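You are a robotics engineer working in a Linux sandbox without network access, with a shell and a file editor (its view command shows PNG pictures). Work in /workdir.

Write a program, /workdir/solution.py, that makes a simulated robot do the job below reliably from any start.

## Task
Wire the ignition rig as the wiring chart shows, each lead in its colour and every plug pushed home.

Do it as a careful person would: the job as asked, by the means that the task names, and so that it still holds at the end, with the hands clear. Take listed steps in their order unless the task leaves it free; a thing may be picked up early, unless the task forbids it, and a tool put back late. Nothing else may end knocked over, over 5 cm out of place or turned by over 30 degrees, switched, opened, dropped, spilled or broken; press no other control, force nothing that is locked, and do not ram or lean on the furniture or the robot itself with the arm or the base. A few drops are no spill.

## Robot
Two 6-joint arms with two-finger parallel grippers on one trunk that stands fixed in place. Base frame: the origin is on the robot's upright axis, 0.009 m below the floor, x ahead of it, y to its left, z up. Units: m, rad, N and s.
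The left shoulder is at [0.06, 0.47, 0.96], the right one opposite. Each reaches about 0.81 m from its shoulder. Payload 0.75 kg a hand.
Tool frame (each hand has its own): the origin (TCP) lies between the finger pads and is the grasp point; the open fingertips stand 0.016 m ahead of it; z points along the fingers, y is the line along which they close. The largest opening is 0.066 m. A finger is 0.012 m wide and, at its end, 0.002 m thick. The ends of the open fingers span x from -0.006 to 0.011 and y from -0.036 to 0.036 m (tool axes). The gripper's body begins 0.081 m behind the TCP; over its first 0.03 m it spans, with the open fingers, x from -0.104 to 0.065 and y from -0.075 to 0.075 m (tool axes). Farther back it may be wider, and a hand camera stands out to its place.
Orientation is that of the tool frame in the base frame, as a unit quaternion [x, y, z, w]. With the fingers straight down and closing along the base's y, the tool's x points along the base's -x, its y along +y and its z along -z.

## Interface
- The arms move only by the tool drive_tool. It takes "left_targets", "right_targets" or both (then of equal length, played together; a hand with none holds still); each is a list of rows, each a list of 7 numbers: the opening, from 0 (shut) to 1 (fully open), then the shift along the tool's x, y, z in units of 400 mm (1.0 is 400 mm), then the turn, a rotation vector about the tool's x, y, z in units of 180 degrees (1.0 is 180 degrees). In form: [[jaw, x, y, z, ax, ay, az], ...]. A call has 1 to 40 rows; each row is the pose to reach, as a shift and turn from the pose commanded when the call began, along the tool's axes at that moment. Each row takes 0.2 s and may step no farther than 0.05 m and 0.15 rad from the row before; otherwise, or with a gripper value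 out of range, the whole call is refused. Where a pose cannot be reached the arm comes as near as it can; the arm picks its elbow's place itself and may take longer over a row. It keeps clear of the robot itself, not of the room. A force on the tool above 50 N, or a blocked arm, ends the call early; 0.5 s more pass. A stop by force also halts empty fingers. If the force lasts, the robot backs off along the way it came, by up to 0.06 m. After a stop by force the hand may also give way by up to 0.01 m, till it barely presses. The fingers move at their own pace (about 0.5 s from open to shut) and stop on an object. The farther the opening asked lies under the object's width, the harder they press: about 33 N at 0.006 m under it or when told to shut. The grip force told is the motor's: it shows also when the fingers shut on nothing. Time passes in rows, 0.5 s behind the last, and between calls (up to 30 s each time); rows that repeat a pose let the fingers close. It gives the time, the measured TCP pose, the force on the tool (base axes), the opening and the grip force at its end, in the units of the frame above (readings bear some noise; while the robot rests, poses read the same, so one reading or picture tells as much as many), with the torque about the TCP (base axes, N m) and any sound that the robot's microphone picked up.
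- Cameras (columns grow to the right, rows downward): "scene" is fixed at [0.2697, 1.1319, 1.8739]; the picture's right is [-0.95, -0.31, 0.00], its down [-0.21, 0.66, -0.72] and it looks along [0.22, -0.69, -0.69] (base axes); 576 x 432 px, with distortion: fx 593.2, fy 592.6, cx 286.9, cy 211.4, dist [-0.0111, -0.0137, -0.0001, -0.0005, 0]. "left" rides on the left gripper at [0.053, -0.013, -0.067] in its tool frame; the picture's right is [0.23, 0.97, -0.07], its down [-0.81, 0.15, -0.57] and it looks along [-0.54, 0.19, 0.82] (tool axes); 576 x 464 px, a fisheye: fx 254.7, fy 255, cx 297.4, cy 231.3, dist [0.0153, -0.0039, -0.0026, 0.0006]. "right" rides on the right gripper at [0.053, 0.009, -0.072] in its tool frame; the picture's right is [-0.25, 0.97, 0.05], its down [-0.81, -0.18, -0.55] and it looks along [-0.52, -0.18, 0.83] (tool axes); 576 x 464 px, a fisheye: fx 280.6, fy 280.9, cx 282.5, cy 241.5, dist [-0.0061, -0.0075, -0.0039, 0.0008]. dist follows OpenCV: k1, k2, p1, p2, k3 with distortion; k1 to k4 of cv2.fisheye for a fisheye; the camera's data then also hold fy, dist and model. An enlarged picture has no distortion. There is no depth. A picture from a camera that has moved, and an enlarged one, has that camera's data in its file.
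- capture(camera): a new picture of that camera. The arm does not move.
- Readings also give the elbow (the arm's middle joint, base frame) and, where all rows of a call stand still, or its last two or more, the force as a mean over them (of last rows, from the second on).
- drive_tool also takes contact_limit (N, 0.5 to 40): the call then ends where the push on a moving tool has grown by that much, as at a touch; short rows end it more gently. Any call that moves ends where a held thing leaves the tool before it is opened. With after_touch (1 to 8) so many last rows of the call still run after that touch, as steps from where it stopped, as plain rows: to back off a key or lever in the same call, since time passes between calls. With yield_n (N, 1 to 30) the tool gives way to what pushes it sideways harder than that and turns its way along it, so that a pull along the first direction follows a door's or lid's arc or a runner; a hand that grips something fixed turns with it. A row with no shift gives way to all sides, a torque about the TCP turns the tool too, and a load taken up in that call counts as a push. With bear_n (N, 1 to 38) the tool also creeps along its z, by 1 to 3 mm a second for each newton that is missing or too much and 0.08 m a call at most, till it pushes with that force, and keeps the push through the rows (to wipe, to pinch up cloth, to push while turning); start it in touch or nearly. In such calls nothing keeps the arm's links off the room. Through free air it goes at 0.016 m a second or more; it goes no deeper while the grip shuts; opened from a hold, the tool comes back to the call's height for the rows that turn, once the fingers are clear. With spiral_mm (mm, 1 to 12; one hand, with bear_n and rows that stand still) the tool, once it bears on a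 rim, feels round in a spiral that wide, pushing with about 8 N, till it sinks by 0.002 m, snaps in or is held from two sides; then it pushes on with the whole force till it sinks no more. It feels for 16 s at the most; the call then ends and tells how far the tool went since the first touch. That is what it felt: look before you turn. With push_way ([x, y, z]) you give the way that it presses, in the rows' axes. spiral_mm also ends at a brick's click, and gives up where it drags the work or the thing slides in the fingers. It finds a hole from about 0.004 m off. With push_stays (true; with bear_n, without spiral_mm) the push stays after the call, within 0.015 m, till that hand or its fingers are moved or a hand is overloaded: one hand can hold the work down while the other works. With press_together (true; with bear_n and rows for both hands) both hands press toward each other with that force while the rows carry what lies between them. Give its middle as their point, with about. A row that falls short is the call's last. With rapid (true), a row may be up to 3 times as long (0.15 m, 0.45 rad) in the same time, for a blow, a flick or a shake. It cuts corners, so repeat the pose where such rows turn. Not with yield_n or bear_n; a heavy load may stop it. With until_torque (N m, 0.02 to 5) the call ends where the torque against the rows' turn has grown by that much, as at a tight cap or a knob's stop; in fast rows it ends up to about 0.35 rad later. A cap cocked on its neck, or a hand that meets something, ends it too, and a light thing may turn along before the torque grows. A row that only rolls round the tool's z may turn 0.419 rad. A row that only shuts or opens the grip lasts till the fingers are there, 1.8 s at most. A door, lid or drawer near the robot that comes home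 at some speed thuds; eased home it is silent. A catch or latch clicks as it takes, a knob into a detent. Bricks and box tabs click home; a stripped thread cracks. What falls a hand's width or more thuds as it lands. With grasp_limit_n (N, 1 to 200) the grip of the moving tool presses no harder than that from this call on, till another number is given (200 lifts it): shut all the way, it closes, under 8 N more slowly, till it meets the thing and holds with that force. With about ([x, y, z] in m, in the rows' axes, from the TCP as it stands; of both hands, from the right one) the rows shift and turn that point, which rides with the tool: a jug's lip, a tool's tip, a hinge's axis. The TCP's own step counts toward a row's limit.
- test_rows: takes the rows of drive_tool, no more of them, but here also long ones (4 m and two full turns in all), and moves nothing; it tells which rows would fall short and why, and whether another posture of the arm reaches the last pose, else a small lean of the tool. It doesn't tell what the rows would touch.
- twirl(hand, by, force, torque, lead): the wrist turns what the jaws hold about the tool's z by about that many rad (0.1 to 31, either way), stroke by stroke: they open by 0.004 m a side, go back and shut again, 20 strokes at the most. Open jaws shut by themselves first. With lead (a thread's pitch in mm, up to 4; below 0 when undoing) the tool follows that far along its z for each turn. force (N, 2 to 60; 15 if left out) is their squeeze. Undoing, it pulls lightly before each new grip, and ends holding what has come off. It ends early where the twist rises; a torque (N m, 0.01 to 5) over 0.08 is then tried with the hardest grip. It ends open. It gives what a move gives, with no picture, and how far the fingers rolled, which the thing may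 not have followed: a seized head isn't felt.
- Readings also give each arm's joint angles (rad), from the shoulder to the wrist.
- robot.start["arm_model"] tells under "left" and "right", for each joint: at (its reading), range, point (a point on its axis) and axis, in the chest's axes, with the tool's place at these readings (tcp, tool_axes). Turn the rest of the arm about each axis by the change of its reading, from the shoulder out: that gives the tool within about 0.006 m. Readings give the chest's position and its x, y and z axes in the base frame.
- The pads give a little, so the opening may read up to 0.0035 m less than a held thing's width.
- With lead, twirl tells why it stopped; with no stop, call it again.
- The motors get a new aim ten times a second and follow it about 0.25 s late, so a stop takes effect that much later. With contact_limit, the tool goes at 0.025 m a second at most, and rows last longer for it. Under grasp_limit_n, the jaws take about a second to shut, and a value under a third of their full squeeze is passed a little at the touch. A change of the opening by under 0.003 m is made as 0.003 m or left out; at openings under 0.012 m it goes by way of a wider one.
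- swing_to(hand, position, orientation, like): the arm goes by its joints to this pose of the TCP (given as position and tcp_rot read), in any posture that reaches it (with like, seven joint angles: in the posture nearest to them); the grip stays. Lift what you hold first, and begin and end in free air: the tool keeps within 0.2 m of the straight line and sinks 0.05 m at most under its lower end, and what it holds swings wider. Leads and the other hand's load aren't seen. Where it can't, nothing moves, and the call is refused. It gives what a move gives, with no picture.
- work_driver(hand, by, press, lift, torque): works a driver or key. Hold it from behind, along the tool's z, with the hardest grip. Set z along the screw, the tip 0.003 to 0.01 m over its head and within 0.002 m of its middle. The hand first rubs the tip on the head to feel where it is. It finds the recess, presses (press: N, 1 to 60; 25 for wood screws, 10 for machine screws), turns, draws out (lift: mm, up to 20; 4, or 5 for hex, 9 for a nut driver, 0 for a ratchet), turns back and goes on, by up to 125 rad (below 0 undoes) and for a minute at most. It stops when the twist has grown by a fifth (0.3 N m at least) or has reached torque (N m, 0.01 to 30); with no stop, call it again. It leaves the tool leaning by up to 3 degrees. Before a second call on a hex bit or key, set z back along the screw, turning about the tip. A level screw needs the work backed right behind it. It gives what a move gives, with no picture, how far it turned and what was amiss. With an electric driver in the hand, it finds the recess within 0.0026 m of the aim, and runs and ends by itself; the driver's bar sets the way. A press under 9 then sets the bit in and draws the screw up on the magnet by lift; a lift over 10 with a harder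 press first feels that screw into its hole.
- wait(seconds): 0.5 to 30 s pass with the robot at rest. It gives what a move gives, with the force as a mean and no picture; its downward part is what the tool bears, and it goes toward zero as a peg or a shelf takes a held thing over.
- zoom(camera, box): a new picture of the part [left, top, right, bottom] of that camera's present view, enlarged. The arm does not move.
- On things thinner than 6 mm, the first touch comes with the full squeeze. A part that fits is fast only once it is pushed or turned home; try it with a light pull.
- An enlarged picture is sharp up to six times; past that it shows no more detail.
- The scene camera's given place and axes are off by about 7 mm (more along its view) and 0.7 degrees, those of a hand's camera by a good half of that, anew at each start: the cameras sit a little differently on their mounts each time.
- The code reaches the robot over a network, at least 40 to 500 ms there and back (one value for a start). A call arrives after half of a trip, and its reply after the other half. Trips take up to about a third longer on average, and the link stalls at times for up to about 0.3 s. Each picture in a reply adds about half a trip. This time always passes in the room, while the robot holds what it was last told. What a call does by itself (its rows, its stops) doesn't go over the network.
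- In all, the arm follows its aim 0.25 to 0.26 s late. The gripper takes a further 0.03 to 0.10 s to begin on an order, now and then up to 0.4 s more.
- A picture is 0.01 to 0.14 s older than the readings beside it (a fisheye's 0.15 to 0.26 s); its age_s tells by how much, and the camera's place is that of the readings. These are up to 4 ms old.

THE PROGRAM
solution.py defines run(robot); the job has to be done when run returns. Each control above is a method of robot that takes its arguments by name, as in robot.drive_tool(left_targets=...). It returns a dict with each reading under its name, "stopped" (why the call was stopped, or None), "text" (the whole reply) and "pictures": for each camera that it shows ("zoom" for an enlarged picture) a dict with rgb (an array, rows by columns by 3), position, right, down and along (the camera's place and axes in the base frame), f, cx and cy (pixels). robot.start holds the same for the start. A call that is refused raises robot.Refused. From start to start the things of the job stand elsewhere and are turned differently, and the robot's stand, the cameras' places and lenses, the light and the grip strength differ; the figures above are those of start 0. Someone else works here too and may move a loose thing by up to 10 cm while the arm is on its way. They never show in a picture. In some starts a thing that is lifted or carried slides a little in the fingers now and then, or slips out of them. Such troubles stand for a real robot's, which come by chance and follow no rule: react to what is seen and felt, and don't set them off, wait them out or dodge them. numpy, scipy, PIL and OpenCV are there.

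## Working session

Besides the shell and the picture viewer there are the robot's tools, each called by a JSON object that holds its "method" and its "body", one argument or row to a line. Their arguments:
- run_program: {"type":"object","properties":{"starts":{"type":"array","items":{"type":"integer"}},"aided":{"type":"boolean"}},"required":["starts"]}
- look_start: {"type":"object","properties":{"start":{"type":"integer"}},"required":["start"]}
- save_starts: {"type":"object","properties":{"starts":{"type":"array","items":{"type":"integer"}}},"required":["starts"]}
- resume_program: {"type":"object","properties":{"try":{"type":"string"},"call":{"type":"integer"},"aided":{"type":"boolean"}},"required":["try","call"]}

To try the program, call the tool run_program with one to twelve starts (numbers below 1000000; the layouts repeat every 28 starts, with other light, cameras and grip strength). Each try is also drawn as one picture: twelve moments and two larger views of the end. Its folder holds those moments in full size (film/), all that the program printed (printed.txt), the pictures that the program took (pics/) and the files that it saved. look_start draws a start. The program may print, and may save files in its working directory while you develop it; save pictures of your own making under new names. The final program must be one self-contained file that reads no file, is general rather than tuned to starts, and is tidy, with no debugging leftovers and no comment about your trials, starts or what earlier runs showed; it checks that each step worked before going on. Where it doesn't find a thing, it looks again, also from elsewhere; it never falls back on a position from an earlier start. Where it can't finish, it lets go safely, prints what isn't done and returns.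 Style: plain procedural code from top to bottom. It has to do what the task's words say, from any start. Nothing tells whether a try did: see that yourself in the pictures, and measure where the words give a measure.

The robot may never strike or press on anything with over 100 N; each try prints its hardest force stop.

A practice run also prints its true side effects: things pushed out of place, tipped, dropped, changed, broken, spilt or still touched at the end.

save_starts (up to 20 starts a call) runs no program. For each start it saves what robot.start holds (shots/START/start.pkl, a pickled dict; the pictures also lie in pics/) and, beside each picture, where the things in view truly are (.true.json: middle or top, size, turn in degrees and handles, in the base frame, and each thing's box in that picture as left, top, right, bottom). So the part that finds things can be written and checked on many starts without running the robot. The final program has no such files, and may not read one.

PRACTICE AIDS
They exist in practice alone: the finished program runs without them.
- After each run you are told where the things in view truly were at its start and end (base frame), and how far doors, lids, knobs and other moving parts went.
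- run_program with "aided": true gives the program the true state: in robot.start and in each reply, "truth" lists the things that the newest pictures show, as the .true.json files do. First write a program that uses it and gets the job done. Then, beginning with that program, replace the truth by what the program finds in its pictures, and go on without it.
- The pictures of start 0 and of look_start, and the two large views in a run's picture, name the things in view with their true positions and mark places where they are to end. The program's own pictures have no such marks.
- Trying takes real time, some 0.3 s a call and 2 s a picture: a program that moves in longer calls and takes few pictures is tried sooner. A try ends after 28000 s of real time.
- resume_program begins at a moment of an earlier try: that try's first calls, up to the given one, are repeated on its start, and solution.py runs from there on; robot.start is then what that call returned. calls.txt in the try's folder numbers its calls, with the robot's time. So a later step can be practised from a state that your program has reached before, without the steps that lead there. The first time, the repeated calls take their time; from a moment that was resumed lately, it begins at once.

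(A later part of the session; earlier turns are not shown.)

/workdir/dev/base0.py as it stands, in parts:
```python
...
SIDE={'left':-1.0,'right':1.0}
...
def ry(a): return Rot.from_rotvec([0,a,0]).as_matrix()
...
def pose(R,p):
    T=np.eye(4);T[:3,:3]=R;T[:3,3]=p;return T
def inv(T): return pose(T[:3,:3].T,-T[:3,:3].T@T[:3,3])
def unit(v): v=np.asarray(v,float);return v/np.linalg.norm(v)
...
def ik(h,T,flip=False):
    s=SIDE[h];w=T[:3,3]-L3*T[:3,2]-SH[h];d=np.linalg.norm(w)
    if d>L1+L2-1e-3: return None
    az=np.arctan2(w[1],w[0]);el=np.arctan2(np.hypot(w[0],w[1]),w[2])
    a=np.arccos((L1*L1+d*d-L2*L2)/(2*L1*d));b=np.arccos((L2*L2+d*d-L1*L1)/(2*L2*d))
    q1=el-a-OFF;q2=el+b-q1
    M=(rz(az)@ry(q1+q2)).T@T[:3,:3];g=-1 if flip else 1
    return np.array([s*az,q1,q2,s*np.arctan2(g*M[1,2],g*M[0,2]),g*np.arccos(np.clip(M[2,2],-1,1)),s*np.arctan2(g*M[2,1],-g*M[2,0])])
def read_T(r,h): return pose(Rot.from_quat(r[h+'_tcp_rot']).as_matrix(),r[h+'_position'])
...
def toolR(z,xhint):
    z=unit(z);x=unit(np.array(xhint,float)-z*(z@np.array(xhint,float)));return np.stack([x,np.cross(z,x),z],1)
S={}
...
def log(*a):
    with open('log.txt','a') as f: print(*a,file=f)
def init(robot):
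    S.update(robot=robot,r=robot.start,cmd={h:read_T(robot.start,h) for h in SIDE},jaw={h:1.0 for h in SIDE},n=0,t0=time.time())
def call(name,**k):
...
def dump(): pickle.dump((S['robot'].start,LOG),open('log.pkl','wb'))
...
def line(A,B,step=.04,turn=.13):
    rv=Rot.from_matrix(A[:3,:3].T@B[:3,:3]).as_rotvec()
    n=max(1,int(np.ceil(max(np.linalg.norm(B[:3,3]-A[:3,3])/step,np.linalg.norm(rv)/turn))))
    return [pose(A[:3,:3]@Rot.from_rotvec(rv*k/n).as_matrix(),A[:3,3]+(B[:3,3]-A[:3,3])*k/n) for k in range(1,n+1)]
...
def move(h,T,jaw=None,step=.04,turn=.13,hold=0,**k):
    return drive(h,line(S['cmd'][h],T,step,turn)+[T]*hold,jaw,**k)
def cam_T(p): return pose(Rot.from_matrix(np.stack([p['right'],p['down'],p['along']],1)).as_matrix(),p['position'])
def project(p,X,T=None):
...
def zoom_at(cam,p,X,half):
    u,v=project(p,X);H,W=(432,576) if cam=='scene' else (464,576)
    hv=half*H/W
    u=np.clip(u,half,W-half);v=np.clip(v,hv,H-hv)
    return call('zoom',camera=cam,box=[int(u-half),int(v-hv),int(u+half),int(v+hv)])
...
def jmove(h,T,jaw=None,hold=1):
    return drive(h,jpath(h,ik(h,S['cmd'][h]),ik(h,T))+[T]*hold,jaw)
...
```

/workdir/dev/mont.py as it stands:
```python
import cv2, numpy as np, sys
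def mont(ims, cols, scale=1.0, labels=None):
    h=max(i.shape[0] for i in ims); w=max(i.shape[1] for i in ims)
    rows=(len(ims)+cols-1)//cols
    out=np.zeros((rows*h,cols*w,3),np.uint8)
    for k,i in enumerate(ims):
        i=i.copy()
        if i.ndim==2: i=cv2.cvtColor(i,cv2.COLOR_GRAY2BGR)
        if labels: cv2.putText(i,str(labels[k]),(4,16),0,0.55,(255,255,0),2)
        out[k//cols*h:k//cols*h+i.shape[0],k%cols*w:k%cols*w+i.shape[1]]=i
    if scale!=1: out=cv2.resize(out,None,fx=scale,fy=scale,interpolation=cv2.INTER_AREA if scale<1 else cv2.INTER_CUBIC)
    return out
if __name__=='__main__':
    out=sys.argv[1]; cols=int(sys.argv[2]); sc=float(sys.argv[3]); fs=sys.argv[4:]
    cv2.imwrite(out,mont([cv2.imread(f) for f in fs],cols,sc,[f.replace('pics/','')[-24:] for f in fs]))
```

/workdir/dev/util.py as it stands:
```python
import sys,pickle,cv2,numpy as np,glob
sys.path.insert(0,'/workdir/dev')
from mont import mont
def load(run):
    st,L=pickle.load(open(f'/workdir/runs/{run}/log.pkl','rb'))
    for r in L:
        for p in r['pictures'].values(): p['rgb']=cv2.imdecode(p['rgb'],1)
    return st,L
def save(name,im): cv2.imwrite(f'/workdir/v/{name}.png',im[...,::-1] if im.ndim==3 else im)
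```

View /workdir/v/a.png

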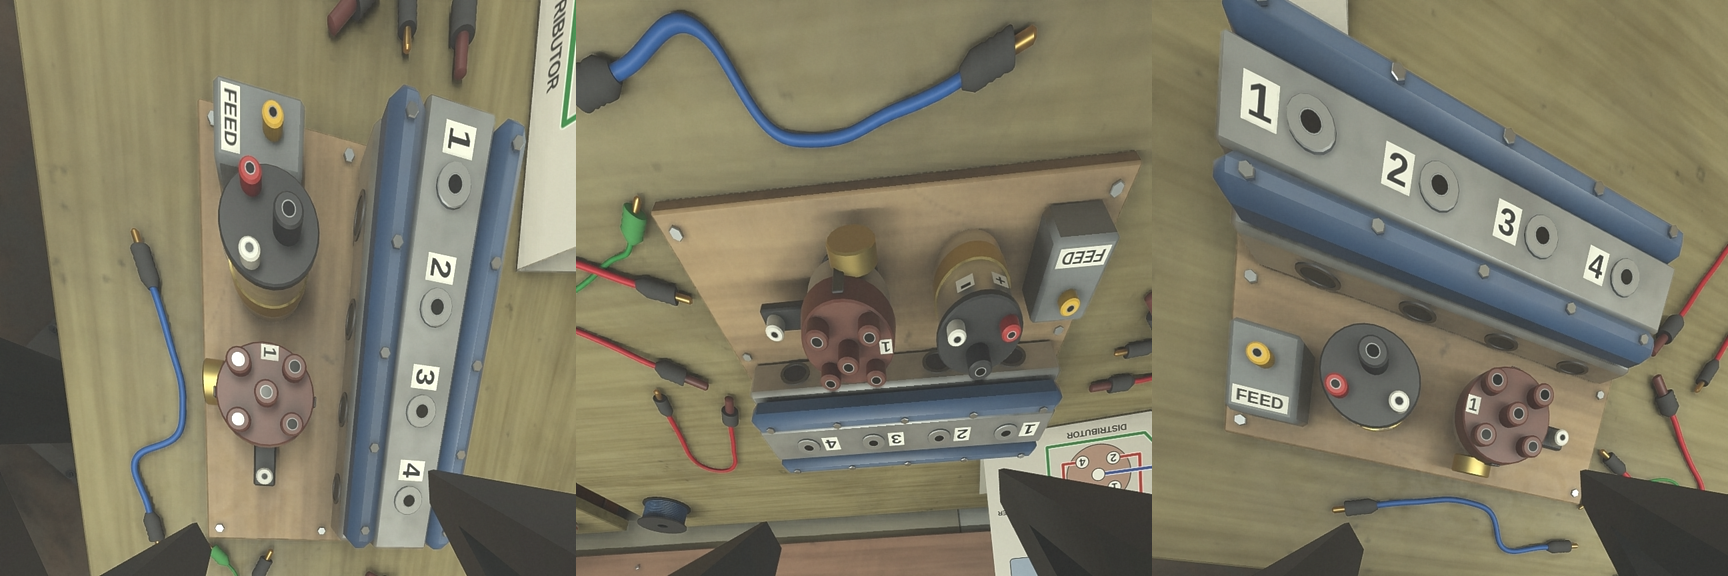

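```bash
cd /workdir; cat > dev/seed.py <<'E'
from util import *
from base0 import *
import json
from scipy.optimize import least_squares
st,L=load('005_start7')
P=[r['pictures']['zoom'] for r in L if r['name']=='zoom']
sc={k:np.array(v) for k,v in json.load(open('runs/003_start7/pics/002_zoom.json')).items()}
obs=[(sc,576,dict(c1=(729,199),c2=(807,163),c3=(883,127),c4=(958,92),feed=(773,343),coil=(849,276),plus=(841,313),minus=(882,293),t1=(930,229),t3=(969,211),t4=(992,248),t2=(952,267),t0=(961,237),points=(1016,224),b1=(712,313),b2=(768,418),b3=(1027,160),b4=(1087,258),l1=(702,214),l2=(780,178),l3=(856,141),l4=(932,106),n1=(717,251),n2=(794,214),n3=(867,180),n4=(938,146),n5=(1011,112),f1=(680,172),f2=(753,138),f3=(824,105),f4=(894,72),f5=(963,41),l0=(927,258),lf=(788,377))),
(P[56],0,dict(c1=(455,183),c2=(437,306),c3=(422,411),c4=(409,500),feed=(273,113),coil=(288,208),plus=(250,167),minus=(249,248),t1=(295,366),t3=(292,423),t4=(237,419),t2=(237,358),t0=(266,392),points=(265,476),b1=(349,155),b3=(321,530),b4=(219,527),l1=(461,137),l2=(441,268),l3=(425,377),l4=(411,471),n1=(413,110),n2=(398,241),n3=(385,352),n4=(374,448),n5=(365,531),f1=(519,143),f2=(496,263),f3=(477,366),f4=(461,455),l0=(270,352),lf=(229,118))),
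(P[49],576,dict(c1=(1005,433),c2=(939,438),c3=(873,442),c4=(808,447),feed=(1070,307),coil=(980,371),plus=(1012,332),minus=(957,337),t1=(876,380),t3=(830,384),t4=(817,342),t2=(869,337),t0=(848,367),points=(773,333),b2=(1118,188),b3=(747,357),b4=(676,233),l1=(1029,429),l2=(961,434),l3=(896,439),l4=(831,443),lf=(1083,256),l0=(886,346))),
(P[60],1152,dict(c1=(1310,121),c2=(1439,184),c3=(1543,234),c4=(1626,276),feed=(1257,352),coil=(1373,350),plus=(1335,384),minus=(1400,401),t1=(1497,379),t3=(1544,395),t4=(1532,446),t2=(1486,434),t0=(1519,413),points=(1563,437),b1=(1250,276),b2=(1240,420),b3=(1600,395),b4=(1575,493),l1=(1259,101),l2=(1397,168),l3=(1507,221),l4=(1597,266),n1=(1246,170),n2=(1378,226),n3=(1484,271),n4=(1571,308),n5=(1645,339),f2=(1398,70),f3=(1509,135),f4=(1599,188),f5=(1673,231),l0=(1473,404),lf=(1260,400)))]
names=sorted({k for o in obs for k in o[2]})
def unpack(x):
    Ts=[]
    for i,o in enumerate(obs):
        T=cam_T(o[0]);d=x[i*6:i*6+6];Ts.append(pose(Rot.from_rotvec(d[3:]).as_matrix()@T[:3,:3],T[:3,3]+d[:3]))
    return Ts,dict(zip(names,x[24:].reshape(-1,3)))
def res(x):
    Ts,X=unpack(x);r=[x[:24]/np.r_[[.005]*3,[.005]*3,([.01]*3+[.08]*3)*3]]
    for T,(p,off,o) in zip(Ts,obs):
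        r.append((project(p,[X[k] for k in o],T)-np.array(list(o.values()))+[off,0]).ravel())
    return np.concatenate(r)
s=least_squares(res,np.r_[np.zeros(24),np.tile([.5,0,.83],len(names))]);print(np.std(s.fun[24:]),s.x[:24].reshape(4,6))
Ts,X=unpack(s.x)
y=unit(X['c1']-X['c4']);x=X['b1']+X['b3']-X['b2']-X['b4']+sum(X[f'f{k}']-X[f'n{k}'] for k in range(1,6));x=unit(x-y*(x@y));R=np.stack([x,y,np.cross(x,y)],1)
o=(X['c2']+X['c3'])/2;o=o-R[:,2]*(o[2]-.739)
print(R,o)
M={k:(X[k]-o)@R for k in names}
for k in names: print(k,(M[k]*1000).round(1))
pickle.dump((M,pose(R,o),Ts),open('dev/seed.pkl','wb'))
E
python3 dev/seed.py
```

```text
0.388885081775828 [[-0.0027  0.0005 -0.0005  0.0007  0.0023 -0.0007]
 [ 0.0034  0.0027  0.0019 -0.002   0.0173 -0.0148]
 [ 0.0034  0.0002 -0.0002 -0.006   0.0134 -0.0159]
 [ 0.004  -0.0051  0.0004  0.0005  0.0147 -0.014 ]]
[[ 0.9728  0.2317 -0.0053]
 [-0.2317  0.9728  0.0069]
 [ 0.0068 -0.0055  1.    ]] [ 0.5723 -0.0985  0.739 ]
b1 [-68.7 176.4  23.2]
b2 [-186.4  175.5   25.8]
b3 [ -69.  -175.    26.2]
b4 [-185.1 -174.9   27.6]
c1 [ -0.  122.1 103.6]
c2 [ -0.4  40.8 104.2]
c3 [  0.4 -40.8 103.5]
c4 [  -0.  -121.5  103.6]
coil [-125.9   65.4  136.5]
f1 [ 43.4 151.3 109. ]
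f2 [ 42.9  75.6 109.6]
f3 [ 43.1   0.  108.9]
f4 [ 43.6 -75.9 107.9]
f5 [  41.  -149.2  110.8]
feed [-136.9  146.5   84. ]
l0 [-135.1  -11.8  110.1]
l1 [ -0.6 150.6 101. ]
l2 [ -0.2  69.1 100.2]
l3 [  0.1 -12.1 100.3]
l4 [ -0.7 -93.8 100.4]
lf [-168.2  146.3   71. ]
minus [-150.5   44.4  126.6]
n1 [-40.7 153.8 104.9]
n2 [-42.1  75.7 108.5]
n3 [-42.7  -0.1 109.6]
n4 [-42.3 -76.  108.7]
n5 [ -43.  -152.2  110.5]
plus [-150.7   86.7  126.7]
points [-136.7 -109.7   85.5]
t0 [-137.   -43.1  132.7]
t1 [-116.7  -22.6  127.3]
t2 [-157.7  -22.6  128. ]
t3 [-117.3  -62.8  128. ]
t4 [-157.6  -63.1  128. ]
```

```bash
cd /workdir; cat >> dev/base0.py <<'E'
def swing(h,T):
    S['cmd'][h]=T;q=ik(h,T)
    return call('swing_to',hand=h,position=list(T[:3,3]),orientation=list(Rot.from_matrix(T[:3,:3]).as_quat()),like=list(np.insert(q,2,0)))
def settle(h,T,n=2,**k):
    for i in range(n):
        C=S['cmd'][h].copy();C[:3,3]+=T[:3,3]-read_T(S['r'],h)[:3,3]
        move(h,C,step=.015,**k)
E
cat > dev/e3.py <<'E'
def run(robot):
    init(robot)
    sc=robot.start['pictures']['scene']
    try:
        for h in SIDE: swing(h,pose(toolR([0,0,-1],[-1,0,0]),[.35,-.35*SIDE[h],1.05]))
        h='left'
        for p,d,top in [([.448,.358,.747],[-.55,-.83,0],1.17),([.311,.236,.748],[0,1,0],1.12),([.388,.305,.747],[-.45,-.9,0],1.1)]:
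            p=np.array(p);R=toolR([0,0,-1],np.array(d)*(1 if d[1]<0 else -1))
            jmove(h,pose(R,p+[0,0,.1]),jaw=.7)
            call('capture',camera=h)
            move(h,pose(R,p+[0,0,.04]));settle(h,pose(R,p+[0,0,.016]))
            call('zoom',camera=h,box=[130,70,450,330])
            C=S['cmd'][h]
            r=move(h,C,jaw=0,hold=2);log(r['text'][-300:])
            move(h,pose(R,[.42,.36,top]))
            for k in range(3):
                r=zoom_at('scene',sc,[.42,.36,.97],288);log([(t['name'],t['centre'],t.get('tilt')) for t in r['truth'] if t['centre'][2]>.765])
                call('wait',seconds=1.1)
            move(h,pose(R@ry(-.9 if d[1]<0 else .9),[.42,.36,top]))
            for k in range(1):
                call('wait',seconds=2)
                r=zoom_at('scene',sc,[.42,.36,.97],288);log([(t['name'],t['centre'],t.get('tilt')) for t in r['truth'] if t['centre'][2]>.765])
            move(h,pose(R,[.5,.45,top]))
            move(h,pose(R,[.5,.55,.785]));move(h,S['cmd'][h],jaw=.7,hold=1);move(h,pose(R,[.45,.45,.95]))
    finally: dump()
E
python3 - <<'E'
import json
for t in json.load(open('/workdir/shots/23/pics/000_left.true.json'))['things'][-3:]: print(t)
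E
cat dev/base0.py dev/e3.py > solution.py; python3 - <<'E'
import sys; sys.path.insert(0,'/workdir/dev')
from base0 import *
d=pickle.load(open('/workdir/shots/23/start.pkl','rb'));p=d['pictures']['scene']
for uv in [(894-576,349),(906-576,347),(858-576,335),(851-576,326)]:
    r=cam_T(p)[:3,:3]@[(uv[0]-p['cx'])/p['f'],(uv[1]-p['cy'])/p['f'],1];print(p['position']+r*(.747-p['position'][2])/r[2])
E
```

```text
{'name': 'short black plug', 'centre': [0.311, 0.236, 0.748], 'size': [0.018, 0.018, 0.052], 'yaw': -5.0, 'tilt': 90, 'foot_top_z': [0.738, 0.757], 'box': [280, 84, 319, 105]}
{'name': 'short black plug', 'centre': [0.3, -0.046, 0.748], 'size': [0.018, 0.018, 0.052], 'yaw': 178.0, 'tilt': 90, 'foot_top_z': [0.738, 0.757], 'box': [97, 35, 136, 65]}
{'name': 'yellow wire', 'centre': [0.398, 0.359, 0.745], 'corners': [[0.425, 0.294, 0.747], [0.41, 0.407, 0.743], [0.379, 0.404, 0.746], [0.386, 0.316, 0.746]], 'top_z': 0.749, 'box': [311, 164, 388, 199]}
[0.3889 0.2922 0.747 ]
[0.377  0.2789 0.747 ]
[0.4533 0.2739 0.747 ]
[0.4775 0.2498 0.747 ]
```

```bash
cd /workdir; sed -i 's/(\[.388,.305,.747\],\[-.45,-.9,0\],1.1)/([.376,.303,.747],[-.6,-.8,0],1.1)/' dev/e3.py; cat dev/base0.py dev/e3.py > solution.py
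```

```text
(no output)
```

{"method": "run_program", "body": {
  "starts": [23],
  "aided": true
}}

```text
start 23: the program ran to its end; ended at 89 s after 65 calls; force stops 0; side effects: none; picture: runs/006_start23/film.png
truly, at the start (base frame, m): red plug lead middle [0.671, 0.366, 0.744]; short black plug middle [0.593, 0.283, 0.747], turned 33.0 degrees; long black plug middle [0.659, 0.25, 0.75], turned 96.0 degrees; red plug lead middle [0.563, 0.38, 0.744]; short black plug middle [0.448, 0.358, 0.747], turned -8.0 degrees; long black plug middle [0.502, 0.272, 0.75], turned 118.0 degrees; red plug lead middle [0.393, -0.402, 0.744]; short black plug middle [0.389, -0.295, 0.747], turned 40.0 degrees; long black plug middle [0.414, -0.293, 0.75], turned 133.0 degrees; red plug lead middle [0.596, -0.376, 0.744]; short black plug middle [0.548, -0.272, 0.747], turned 172.0 degrees; long black plug middle [0.645, -0.263, 0.75], turned 8.0 degrees; blue coil lead middle [0.316, 0.095, 0.744]; short black plug middle [0.311, 0.236, 0.748], turned -5.0 degrees; short black plug middle [0.3, -0.046, 0.748], turned 178.0 degrees; yellow wire middle [0.398, 0.359, 0.745]
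truly, at the end (base frame, m): red plug lead middle [0.671, 0.366, 0.744]; short black plug middle [0.593, 0.283, 0.747], turned 33.0 degrees; long black plug middle [0.659, 0.25, 0.75], turned 96.0 degrees; red plug lead middle [0.613, 0.602, 0.744]; short black plug middle [0.504, 0.547, 0.747], turned 122.0 degrees; long black plug middle [0.617, 0.472, 0.75], turned 144.0 degrees; red plug lead middle [0.393, -0.402, 0.744]; short black plug middle [0.389, -0.295, 0.747], turned 40.0 degrees; long black plug middle [0.414, -0.293, 0.75], turned 133.0 degrees; red plug lead middle [0.596, -0.376, 0.744]; short black plug middle [0.548, -0.272, 0.747], turned 172.0 degrees; long black plug middle [0.645, -0.263, 0.75], turned 8.0 degrees; blue coil lead middle [0.498, 0.433, 0.751]; short black plug middle [0.468, 0.573, 0.749], turned 9.0 degrees; short black plug middle [0.525, 0.292, 0.749], turned -164.0 degrees; yellow wire middle [0.477, 0.554, 0.756]
```

```bash
cd /workdir; d=$(ls -d runs/* | tail -1); grep -v -e '^[0-9]' -e ^right -e ^chest $d/log.txt | cut -c1-250; python3 dev/mont.py v/a.png 5 0.65 $(ls $d/pics/*zoom.png)
```

```text
   err mm [-1.3 -1.9 -2.6] deg [ 0.09  0.57 -0.52] F [1.4, 0.3, 2.8] open 0.0461 0.1
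   err mm [-1.1 -1.8 -2. ] deg [ 0.04  0.41 -0.42] F [1.9, -0.1, 2.4] open 0.0461 0.0
   err mm [-2.2 -1.6 -2.7] deg [ 0.04  0.41 -0.01] F [1.1, -1.7, 3.2] open 0.0461 0.0
   err mm [-3.7 -1.2 -3.8] deg [ 0.03  0.67 -0.01] F [-3.6, 0.6, 3.4] open 0.0461 0.1
   err mm [-3.6 -1.1 -3.7] deg [ 0.03  0.67 -0.16] F [-1.1, -0.9, 2.7] open 0.0182 33.1
left joints allow a turn about the tool's z of: [4.189, -1.745]
   err mm [-0.3  2.5 -9. ] deg [ 0.17  1.13 -0.16] F [-8.8, 2.8, -7.6] open 0.0182 32.9
[('red plug lead', [0.517, 0.426, 1.041], None), ('short black plug', [0.424, 0.365, 1.147], 90), ('long black plug', [0.532, 0.371, 0.875], 21)]
[('red plug lead', [0.515, 0.428, 1.04], None), ('short black plug', [0.424, 0.365, 1.147], 90), ('long black plug', [0.534, 0.375, 0.872], 21)]
[('red plug lead', [0.512, 0.432, 1.038], None), ('short black plug', [0.424, 0.365, 1.147], 90), ('long black plug', [0.531, 0.386, 0.867], 19)]
   err mm [  2.8  -3.4 -10.4] deg [ 0.23  2.11 -0.34] F [7.7, -6.4, 3.7] open 0.0182 32.8
[('red plug lead', [0.542, 0.402, 1.132], None), ('short black plug', [0.433, 0.363, 1.159], 44), ('long black plug', [0.534, 0.38, 0.971], 15)]
   err mm [ 1.5 -0.9 -6.9] deg [0.33 1.09 0.35] F [-14.2, 0.4, -10.1] open 0.0179 33.1
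   err mm [-2.4 -1.5 -2.4] deg [-0.07  0.61 -0.01] F [1.0, 0.4, 2.7] open 0.017 32.8
   err mm [-2.7 -1.4 -4.2] deg [-0.02  0.77 -0.01] F [-1.3, -0.6, 2.8] open 0.0461 0.1
   err mm [ -5.2   2.3 -15.3] deg [ 0.39  2.42 -0.16] F [-1.1, 0.4, -3.5] open 0.0461 0.1
   err mm [-0.4  2.4 -1.4] deg [ 0.    0.32 -0.32] F [3.1, -0.4, 3.4] open 0.0461 0.0
   err mm [0.1 1.5 0. ] deg [ 0.    0.32 -0.32] F [1.9, -1.1, 3.0] open 0.0461 0.0
   err mm [ 0.   2.1 -1.2] deg [-0.16  0.32 -0.32] F [1.8, -0.9, 3.2] open 0.0461 0.1
   err mm [-0.4  2.9 -2.8] deg [-0.08  0.41 -0.32] F [1.3, 0.0, 1.1] open 0.0461 0.1
   err mm [-1.4  3.6 -3. ] deg [0.57 0.4  0.4 ] F [0.9, 0.3, 4.8] open 0.0154 32.7
inger_force: 0.0
left joints allow a turn about the tool's z of: [5.411, -0.698]
   err mm [-2.5 -1.6 -8.7] deg [0.41 1.22 0.  ] F [-8.5, 1.7, -6.6] open 0.0154 32.7
[('blue coil lead', [0.445, 0.264, 1.017], None), ('short black plug', [0.418, 0.362, 1.098], 92), ('short black plug', [0.469, 0.215, 0.887], 16)]
[('blue coil lead', [0.433, 0.26, 1.018], None), ('short black plug', [0.418, 0.362, 1.098], 92), ('short black plug', [0.435, 0.203, 0.888], 13)]
[('blue coil lead', [0.437, 0.259, 1.019], None), ('short black plug', [0.418, 0.362, 1.098], 92), ('short black plug', [0.445, 0.2, 0.89], 15)]
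   err mm [ 2.   0.9 -7.7] deg [0.9  1.01 0.05] F [6.6, 0.4, 2.3] open 0.0154 33.2
[('blue coil lead', [0.453, 0.245, 1.084], None), ('short black plug', [0.42, 0.351, 1.095], 42), ('short black plug', [0.481, 0.166, 0.974], 21)]
   err mm [-1.1 -0.7 -8.6] deg [-0.41  1.38  0.16] F [-12.7, 0.1, -8.0] open 0.0154 33.3
   err mm [-2.2 -1.8 -3.4] deg [-0.24  0.57  0.32] F [1.7, 0.1, 2.6] open 0.0154 32.9
   err mm [-2.1 -1.6 -4. ] deg [-0.08  0.57  0.16] F [1.5, -0.5, 1.1] open 0.0464 0.0
   err mm [ -4.7   1.2 -15.1] deg [ 0.24  2.19 -0.32] F [-1.2, 0.7, -4.6] open 0.0464 0.0
   err mm [-0.8  0.5 -2.5] deg [0.15 0.2  0.61] F [1.6, -0.1, 3.1] open 0.0464 0.0
   err mm [-0.8  0.9 -1.1] deg [0.15 0.2  0.61] F [2.3, -0.9, 4.1] open 0.0464 0.2
   err mm [-1.   1.3 -2.1] deg [0.15 0.2  0.61] F [1.5, 0.0, 3.2] open 0.0464 0.1
   err mm [-1.1  1.7 -3.6] deg [0.15 0.2  0.61] F [1.4, 0.7, 1.9] open 0.0464 0.1
   err mm [-1.4  1.3 -3.6] deg [0.1  0.31 0.1 ] F [-1.7, 1.0, 3.0] open 0.015 32.8
left joints allow a turn about the tool's z of: [4.363, -1.571]
   err mm [-3.  -2.2 -8.9] deg [ 0.31  1.44 -0.  ] F [-8.6, 2.6, -5.1] open 0.0147 33.4
[('short black plug', [0.499, 0.553, 0.767], 96), ('yellow wire', [0.454, 0.395, 0.965], None)]
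[('short black plug', [0.499, 0.553, 0.767], 96), ('yellow wire', [0.455, 0.396, 0.964], None)]
[('short black plug', [0.499, 0.553, 0.767], 96), ('yellow wire', [0.457, 0.392, 0.964], None)]
   err mm [ 0.7 -0.9 -5.6] deg [-0.1   1.08  0.1 ] F [3.0, -1.2, 2.1] open 0.0147 33.2
[('short black plug', [0.499, 0.553, 0.767], 96), ('yellow wire', [0.468, 0.39, 1.008], None)]
   err mm [-1.4  1.6 -8.9] deg [0.56 1.18 0.2 ] F [-11.3, 0.0, -7.2] open 0.0147 32.6
   err mm [ 2.8 -3.1  7.3] deg [ 0.15 -0.56 -0.15] F [-5.3, -3.0, 19.7] open 0.0147 32.8
   err mm [-1.6 -1.6 -4.2] deg [-0.31  0.61 -0.15] F [2.8, 0.7, 3.1] open 0.0458 0.0
   err mm [ -4.4   1.6 -14.3] deg [-0.    2.31 -0.  ] F [-1.0, 1.2, -4.0] open 0.0458 0.1
```

View /workdir/v/a.png

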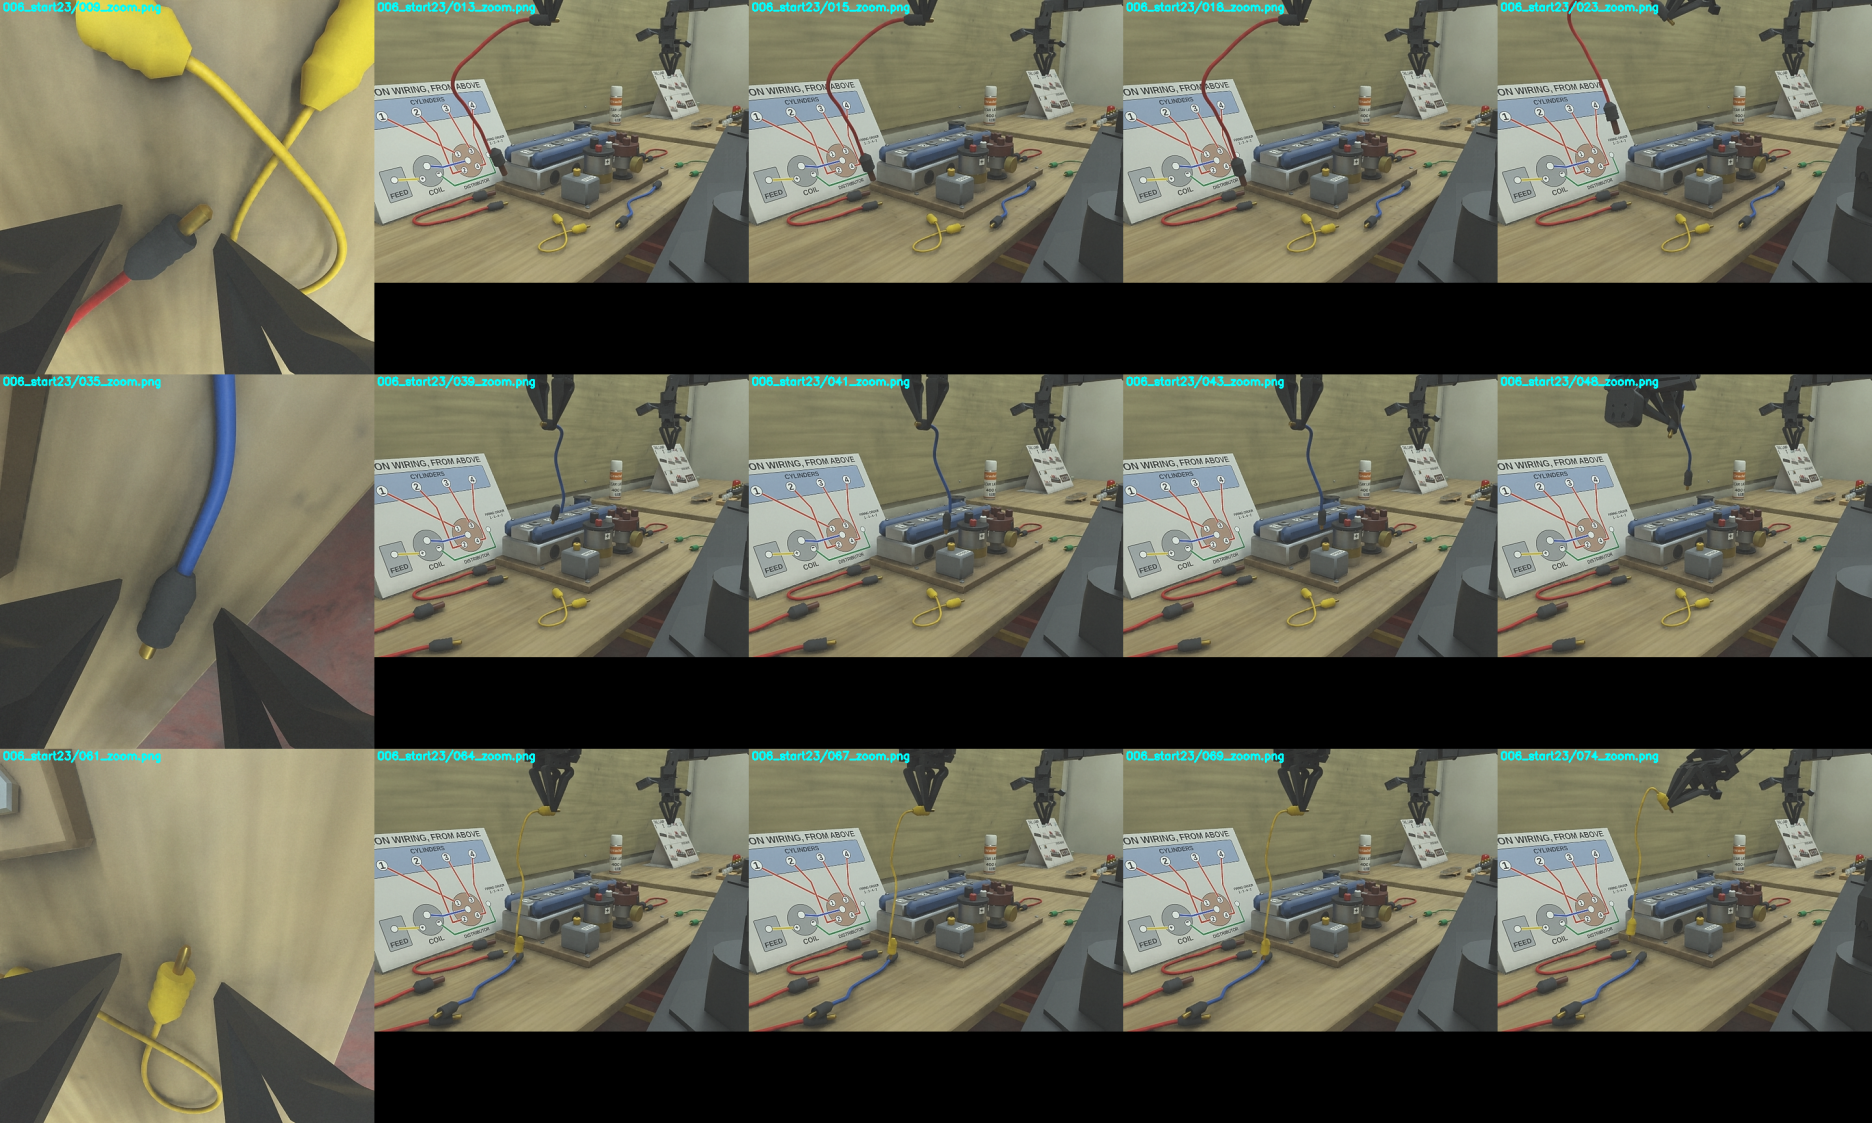

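```bash
cd /workdir
cat > dev/t.py <<'E'
from util import *
from base0 import *
st,L=load('005_start7')
P=[r['pictures']['zoom'] for r in L if r['name']=='zoom']
M,G,Ts=pickle.load(open('dev/seed.pkl','rb'))
import json
k=.0813/.088
def ortho(p,T,c,hw,res):
    n=int(hw/res);X,Y=np.meshgrid(c[0]-np.arange(-n,n+1)*res,c[1]-np.arange(-n,n+1)*res,indexing='ij')
    W=np.stack([X,Y,np.full_like(X,c[2])],-1)*k@G[:3,:3].T+G[:3,3]
    uv=project(p,W,T).astype('f4');im=cv2.remap(p['rgb'],uv[...,0],uv[...,1],cv2.INTER_CUBIC)
    for t in range(-30,31,5):
        a=int(n+t*.001/res);cv2.line(im,(a,2*n),(a,2*n-(8 if t%10 else 16)),(0,255,255));cv2.line(im,(0,a),((8 if t%10 else 16),a),(0,255,255))
    return im
def sc(n):
    p={k:np.array(v) for k,v in json.load(open(f'runs/003_start7/pics/00{n}_zoom.json')).items()};p['rgb']=cv2.imread(f'runs/003_start7/pics/00{n}_zoom.png')[...,::-1].copy();return p
items=[(P[56],1,'c1'),(P[56],1,'l1'),(P[56],1,'n2'),(P[56],1,'b1'),(P[56],1,'lf'),(sc(7),0,'t0'),(sc(7),0,'l0'),(sc(7),0,'points'),(sc(8),0,'feed'),(sc(8),0,'coil')]
save('a',mont([ortho(p,Ts[i],M[n]/k,.03,.0002) for p,i,n in items],5,1,[i[2] for i in items]))
for n in M: print(n,(M[n]/k*1000).round(1),end='; ')
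E
python3 dev/t.py
```

```text
b1 [-74.4 191.   25.1]; b2 [-201.8  190.    27.9]; b3 [ -74.7 -189.5   28.4]; b4 [-200.3 -189.3   29.8]; c1 [ -0.  132.2 112.1]; c2 [ -0.4  44.1 112.8]; c3 [  0.4 -44.1 112. ]; c4 [  -0.  -131.5  112.1]; coil [-136.3   70.8  147.7]; f1 [ 46.9 163.7 118. ]; f2 [ 46.4  81.9 118.6]; f3 [ 46.6   0.  117.9]; f4 [ 47.2 -82.2 116.8]; f5 [  44.4 -161.5  119.9]; feed [-148.2  158.6   90.9]; l0 [-146.3  -12.7  119.2]; l1 [ -0.6 163.  109.3]; l2 [ -0.2  74.8 108.5]; l3 [  0.1 -13.1 108.6]; l4 [  -0.7 -101.5  108.7]; lf [-182.   158.4   76.8]; minus [-162.9   48.1  137. ]; n1 [-44.  166.5 113.5]; n2 [-45.6  81.9 117.5]; n3 [-46.3  -0.1 118.7]; n4 [-45.8 -82.2 117.7]; n5 [ -46.5 -164.8  119.6]; plus [-163.1   93.8  137.1]; points [-148.  -118.8   92.5]; t0 [-148.3  -46.7  143.7]; t1 [-126.3  -24.5  137.7]; t2 [-170.7  -24.5  138.6]; t3 [-126.9  -67.9  138.5]; t4 [-170.6  -68.3  138.5]; 
```

View /workdir/v/a.png

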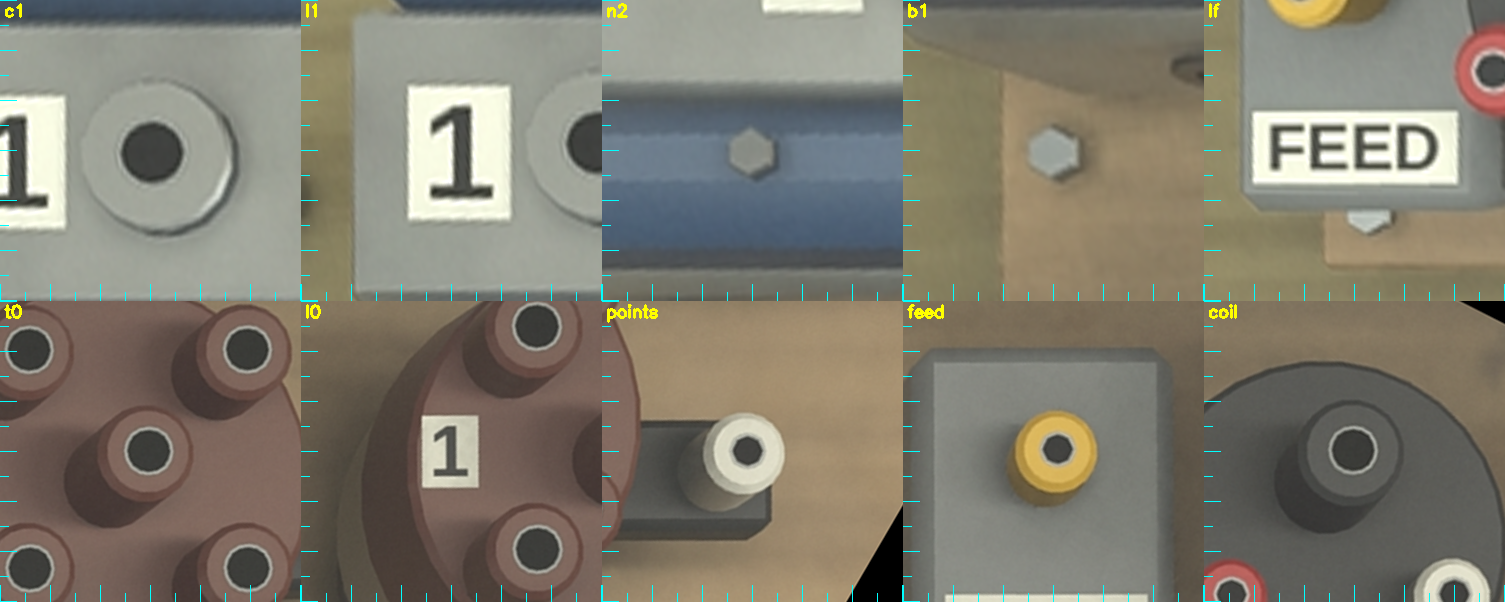

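```bash
cd /workdir; cat > dev/vis0.py <<'E'
from util import *
from base0 import *
from scipy.optimize import least_squares
def circle(r,n=32):
    a=np.arange(n)*2*np.pi/n;c=np.c_[np.cos(a),np.sin(a),0*a];return c*r,np.c_[-np.sin(a),np.cos(a),0*a]
def polygon(c,n):
    c=np.c_[c,np.zeros(len(c))];d=np.roll(c,-1,0)-c;t=(np.arange(n)+1)/(n+1)
    return (c[:,None]+d[:,None]*t[:,None]).reshape(-1,3),np.repeat(d/np.linalg.norm(d,axis=1)[:,None],n,0)
def rect(a,b): return polygon([(a,b),(-a,b),(-a,-b),(a,-b)],8)
def hexa(r): return polygon(circle(r,6)[0][:,:2],4)
def shape(n):
    if n in('c1','c2','c3','c4'): return circle(.0061)
    if n[0]=='t' or n=='coil': return circle(.0043)
    if n in('feed','plus','minus','points'): return circle(.0029)
    if n=='l0': return rect(.007,.0056)
    if n=='lf': return rect(.0072,.0203)
    if n[0]=='l': return rect(.0132,.0102)
    if n[0]=='b': return hexa(.0056)
    return hexa(.005)
def prep(p):
    if 'field' in p: return
    g=cv2.GaussianBlur(p['rgb'].astype('f4'),(0,0),.7);p['smooth']=g
    gx=cv2.Sobel(g,-1,1,0,scale=.125);gy=cv2.Sobel(g,-1,0,1,scale=.125)
    xx,yy,xy=(gx*gx).sum(2),(gy*gy).sum(2),(gx*gy).sum(2);m=np.sqrt(xx+yy)
    p['field']=np.dstack([xx-yy,2*xy])/(m*(m+12)+1e-6)[...,None]
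def outline(p,T,X,tan):
    uv=project(p,X,T);d=project(p,X+tan*1e-5,T)-uv;n=np.c_[d[:,1],-d[:,0]]
    return uv,n/np.linalg.norm(n,axis=1)[:,None]
def scores(p,uv,n,reach):
    F=cv2.copyMakeBorder(p['field'],reach,reach,reach,reach,cv2.BORDER_CONSTANT);s=np.zeros((2*reach+1,)*2,'f4')
    for (u,v),(a,b) in zip(np.rint(uv).astype(int),n):
        s+=F[v:v+2*reach+1,u:u+2*reach+1]@np.float32([a*a-b*b,2*a*b])
    return s/len(uv)
def peaks(s,least,k=3):
    m=(s>=cv2.dilate(s,np.ones((5,5))))&(s>least);v,u=np.nonzero(m);o=np.argsort(-s[v,u])[:k]
    return np.c_[u[o],v[o]]-len(s)//2,s[v[o],u[o]]
def edges(p,uv,n,reach):
    t=np.arange(-reach-1,reach+1.01,.5);xy=(uv[:,None]+n[:,None]*t[:,None]).astype('f4')
    c=cv2.remap(p['smooth'],xy[...,0],xy[...,1],cv2.INTER_CUBIC,borderMode=cv2.BORDER_REPLICATE)
    g=np.linalg.norm(c[:,2:]-c[:,:-2],axis=2);i=g[:,1:-1].argmax(1)+1;k=np.arange(len(uv))
    a,b,cc=g[k,i-1],g[k,i],g[k,i+1];ok=(b>=a)&(b>=cc)
    return t[i+1]+np.clip(.5*(a-cc)/np.minimum(a-2*b+cc,-1e-3),-1,1)*.5,b*ok
def refine(p,uv,n):
    d=np.zeros(3);A=np.c_[n,np.ones(len(n))]
    for it in range(3):
        e,w=edges(p,uv+d[:2]+n*d[2],n,2 if it==0 else 1.5);w=np.minimum(w/12,1)/np.sqrt(1+(e/(1.5,.7,.4)[it])**2)
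        d+=np.linalg.solve((A*w[:,None]**2).T@A+np.eye(3)*.1,(A*w[:,None]**2).T@e)
    return d,np.mean(w)
def rays(p,uv):
    uv=np.asarray(uv,float);r=np.stack([(uv[...,0]-p['cx'])/p['f'],(uv[...,1]-p['cy'])/p['f'],np.ones(uv.shape[:-1])],-1);return r/np.linalg.norm(r,axis=-1)[...,None]
def cands(p,T,M,reach,least=.3):
    prep(p);out=[];H,W=p['rgb'].shape[:2]
    for k,c in M.items():
        v=unit(c-T[:3,3])
        if v@T[:3,2]<.3 or v[2]>-.25: continue
        X,t=shape(k);uv,n=outline(p,T,X+c,t)
        if uv.min()<1 or uv[:,0].max()>W-2 or uv[:,1].max()>H-2 or np.ptp(uv,axis=0).max()<7: continue
        for d,s in zip(*peaks(scores(p,uv,n,reach),least,3 if reach>8 else 1)):
            e,q=refine(p,uv+d,n)
            if q>.45: out.append((k,project(p,c,T)+d+e[:2],s,q,e[2]*np.linalg.norm(c-T[:3,3])/p['f']))
    return out
def nudge(T,d): return T@pose(Rot.from_rotvec(d[3:]).as_matrix(),d[:3])
def pnp(p,T,M,C,fs=1):
    X=np.array([M[c[0]] for c in C]);uv=np.array([c[1] for c in C])
    s=least_squares(lambda d:np.r_[(project(p,X,nudge(T,d))-uv).ravel(),d/[.03,.03,.03,.2,.2,.2]],np.zeros(6),loss='cauchy',f_scale=fs,x_scale=.01)
    return nudge(T,s.x),np.linalg.norm(s.fun[:-6].reshape(-1,2),axis=1)
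def locate(p,T,M):
    C=cands(p,T,M,50)
    if len(C)<5: return None
    a=np.array([unit(M[c[0]]-T[:3,3]) for c in C]);b=rays(p,[c[1] for c in C]);best=(0,);sc=np.array([c[2] for c in C])
    top=np.argsort(-sc)[:14]
    for i in top:
        for j in top:
            if i<j and C[i][0]!=C[j][0] and abs(np.arccos(a[i]@a[j])-np.arccos(min(1,b[i]@b[j])))<.04:
                R=Rot.align_vectors(a[[i,j]],b[[i,j]])[0].as_matrix()
                if np.trace(R.T@T[:3,:3])<2.96: continue
                e=np.linalg.norm(b@R.T-a,axis=1);g=(sc*np.exp(-(e/.02)**2)).sum()
                if g>best[0]: best=(g,R,e<.03)
    if best[0]==0: return None
    T=pnp(p,pose(best[1],T[:3,3]),M,[c for c,k in zip(C,best[2]) if k],3)[0]
    for reach in(8,3):
        C=cands(p,T,M,reach,.25)
        if len(C)<5: return None
        T,e=pnp(p,T,M,C)
    C=[c for c,k in zip(C,e) if k<2.5]
    return (T,C) if len(C)>=7 else None
E
cat > dev/ba.py <<'E'
from vis0 import *
M,G,_=pickle.load(open('dev/seed.pkl','rb'));k=.0813/.088
M={n:M[n]/k for n in M}
for i in range(5):
    M[f'n{i+1}']=np.array([-.046,.164-.082*i,.118]);M[f'f{i+1}']=np.array([.046,.164-.082*i,.118])
for i in range(4): M[f'l{i+1}']=np.array([0,.162-.088*i,.108])
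for n,(x,y) in dict(b1=(-.0745,.19),b2=(-.201,.19),b3=(-.0745,-.19),b4=(-.201,-.19)).items(): M[n]=np.array([x,y,.027])
st,L=load('005_start7');V=[]
for r in L:
    if r['name']=='zoom' and r['args']['camera']!='scene':
        p=r['pictures']['zoom'];T=inv(G)@cam_T(p);T[:3,3]/=k
        o=locate(p,T,M)
        if o: V.append([p,o[0],o[1]])
print(len(V))
names=list(M)
from scipy.sparse import lil_matrix
for it in range(2):
    obs=[(i,names.index(c[0]),c[1]) for i,v in enumerate(V) for c in v[2]];X0=np.array([M[n] for n in names]);nv=len(V)
    def res(x):
        X=X0+x[nv*6:-3].reshape(-1,3);r=[]
        for i,(p,T,C) in enumerate(V):
            q=dict(p,cx=p['cx']+x[-3]*100,cy=p['cy']+x[-2]*100,f=p['f']*(1+x[-1]))
            r.append((project(q,X[[names.index(c[0]) for c in C]],nudge(T,x[i*6:i*6+6]))-[c[1] for c in C]).ravel())
        return np.concatenate(r+[x[nv*6:-3]/.005])
    s=least_squares(res,np.zeros(nv*6+len(names)*3+3),loss='soft_l1',f_scale=.3,x_scale=.001,max_nfev=12)
    print(np.median(np.abs(s.fun)),s.x[-3:]*[100,100,1])
    M=dict(zip(names,X0+s.x[nv*6:-3].reshape(-1,3)));e=np.linalg.norm(s.fun[:len(obs)*2].reshape(-1,2),axis=1)
    dr={n:[c[4] for v in V for c in v[2] if c[0]==n] for n in names}
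    for i,v in enumerate(V): v[1]=nudge(v[1],s.x[i*6:i*6+6]);v[2]=cands(v[0],v[1],M,2,.25)
X=M;y=unit(X['c1']-X['c4']);x=X['b1']+X['b3']-X['b2']-X['b4']+sum(X[f'f{k}']-X[f'n{k}'] for k in range(1,6));x=unit(x-y*(x@y));R=np.stack([x,y,np.cross(x,y)],1)
o=(X['c2']+X['c3']+X['c1']+X['c4'])/4;sc=.264/np.linalg.norm(X['c1']-X['c4'])
M={n:(X[n]-o)@R*sc+[0,0,.112] for n in X}
for j,n in enumerate(names):
    m=[o[1]==j for o in obs];print(n,(M[n]*1000).round(2),sum(m),'res %.2f'%np.median(e[m]),'dr %.2f'%(np.median(dr[n])*1000))
pickle.dump(M,open('dev/model.pkl','wb'))
E
time python3 dev/ba.py
```

```text
60
0.06745783779284409 [-0.2708 -0.3298  0.0002]
0.06994871048297568 [-0.2856 -0.2356  0.0003]
b1 [-74.4  190.33  26.76] 42 res 0.13 dr 0.72
b2 [-200.26  190.28   26.37] 35 res 0.18 dr 0.65
b3 [ -74.36 -190.23   26.9 ] 13 res 0.12 dr 0.69
b4 [-200.27 -190.16   26.82] 12 res 0.11 dr 0.65
c1 [ -0.   132.01 112.  ] 59 res 0.09 dr 0.20
c2 [ -0.    43.99 112.01] 59 res 0.10 dr 0.19
c3 [  0.01 -44.02 112.  ] 51 res 0.11 dr 0.22
c4 [  -0.   -131.99  112.  ] 39 res 0.16 dr 0.26
coil [-136.19   71.59  146.3 ] 60 res 0.06 dr 0.51
f1 [ 45.83 163.84 118.87] 39 res 0.29 dr -0.14
f2 [ 46.16  82.02 118.41] 49 res 0.40 dr -0.09
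f3 [ 46.35   0.17 118.11] 41 res 0.50 dr 0.08
f4 [ 46.1  -81.86 117.93] 30 res 0.85 dr 0.32
f5 [  46.15 -163.97  118.18] 18 res 0.54 dr 0.21
feed [-148.29  158.63   91.98] 36 res 0.08 dr 0.19
l0 [-146.3   -12.3   117.59] 57 res 0.09 dr -0.28
l1 [  0.   162.73 107.94] 59 res 0.10 dr -0.18
l2 [  0.    74.68 107.96] 60 res 0.10 dr -0.18
l3 [  0.01 -13.33 107.95] 58 res 0.11 dr -0.21
l4 [  -0.08 -101.3   108.06] 44 res 0.15 dr -0.27
lf [-181.01  158.62   76.55] 49 res 0.10 dr -0.19
minus [-162.76   49.08  136.99] 41 res 0.07 dr 0.02
n1 [-45.93 163.87 118.44] 53 res 0.37 dr -0.10
n2 [-45.94  81.91 118.43] 57 res 0.31 dr 0.12
n3 [-45.95  -0.03 118.4 ] 54 res 0.34 dr 0.21
n4 [-46.04 -81.93 118.48] 42 res 0.34 dr 0.24
n5 [ -45.89 -163.96  118.2 ] 19 res 0.31 dr 0.31
plus [-162.77   94.12  136.99] 45 res 0.08 dr 0.34
points [-148.21 -117.71   92.04] 17 res 0.09 dr -0.01
t0 [-148.44  -46.13  142.14] 50 res 0.06 dr 0.33
t1 [-126.4   -24.11  136.09] 56 res 0.07 dr 0.44
t2 [-170.41  -24.12  135.89] 55 res 0.05 dr 0.36
t3 [-126.38  -68.11  136.05] 45 res 0.07 dr 0.40
t4 [-170.4   -68.12  135.9 ] 41 res 0.05 dr 0.35
real	0m26.944s
user	0m31.488s
sys	0m0.476s
```

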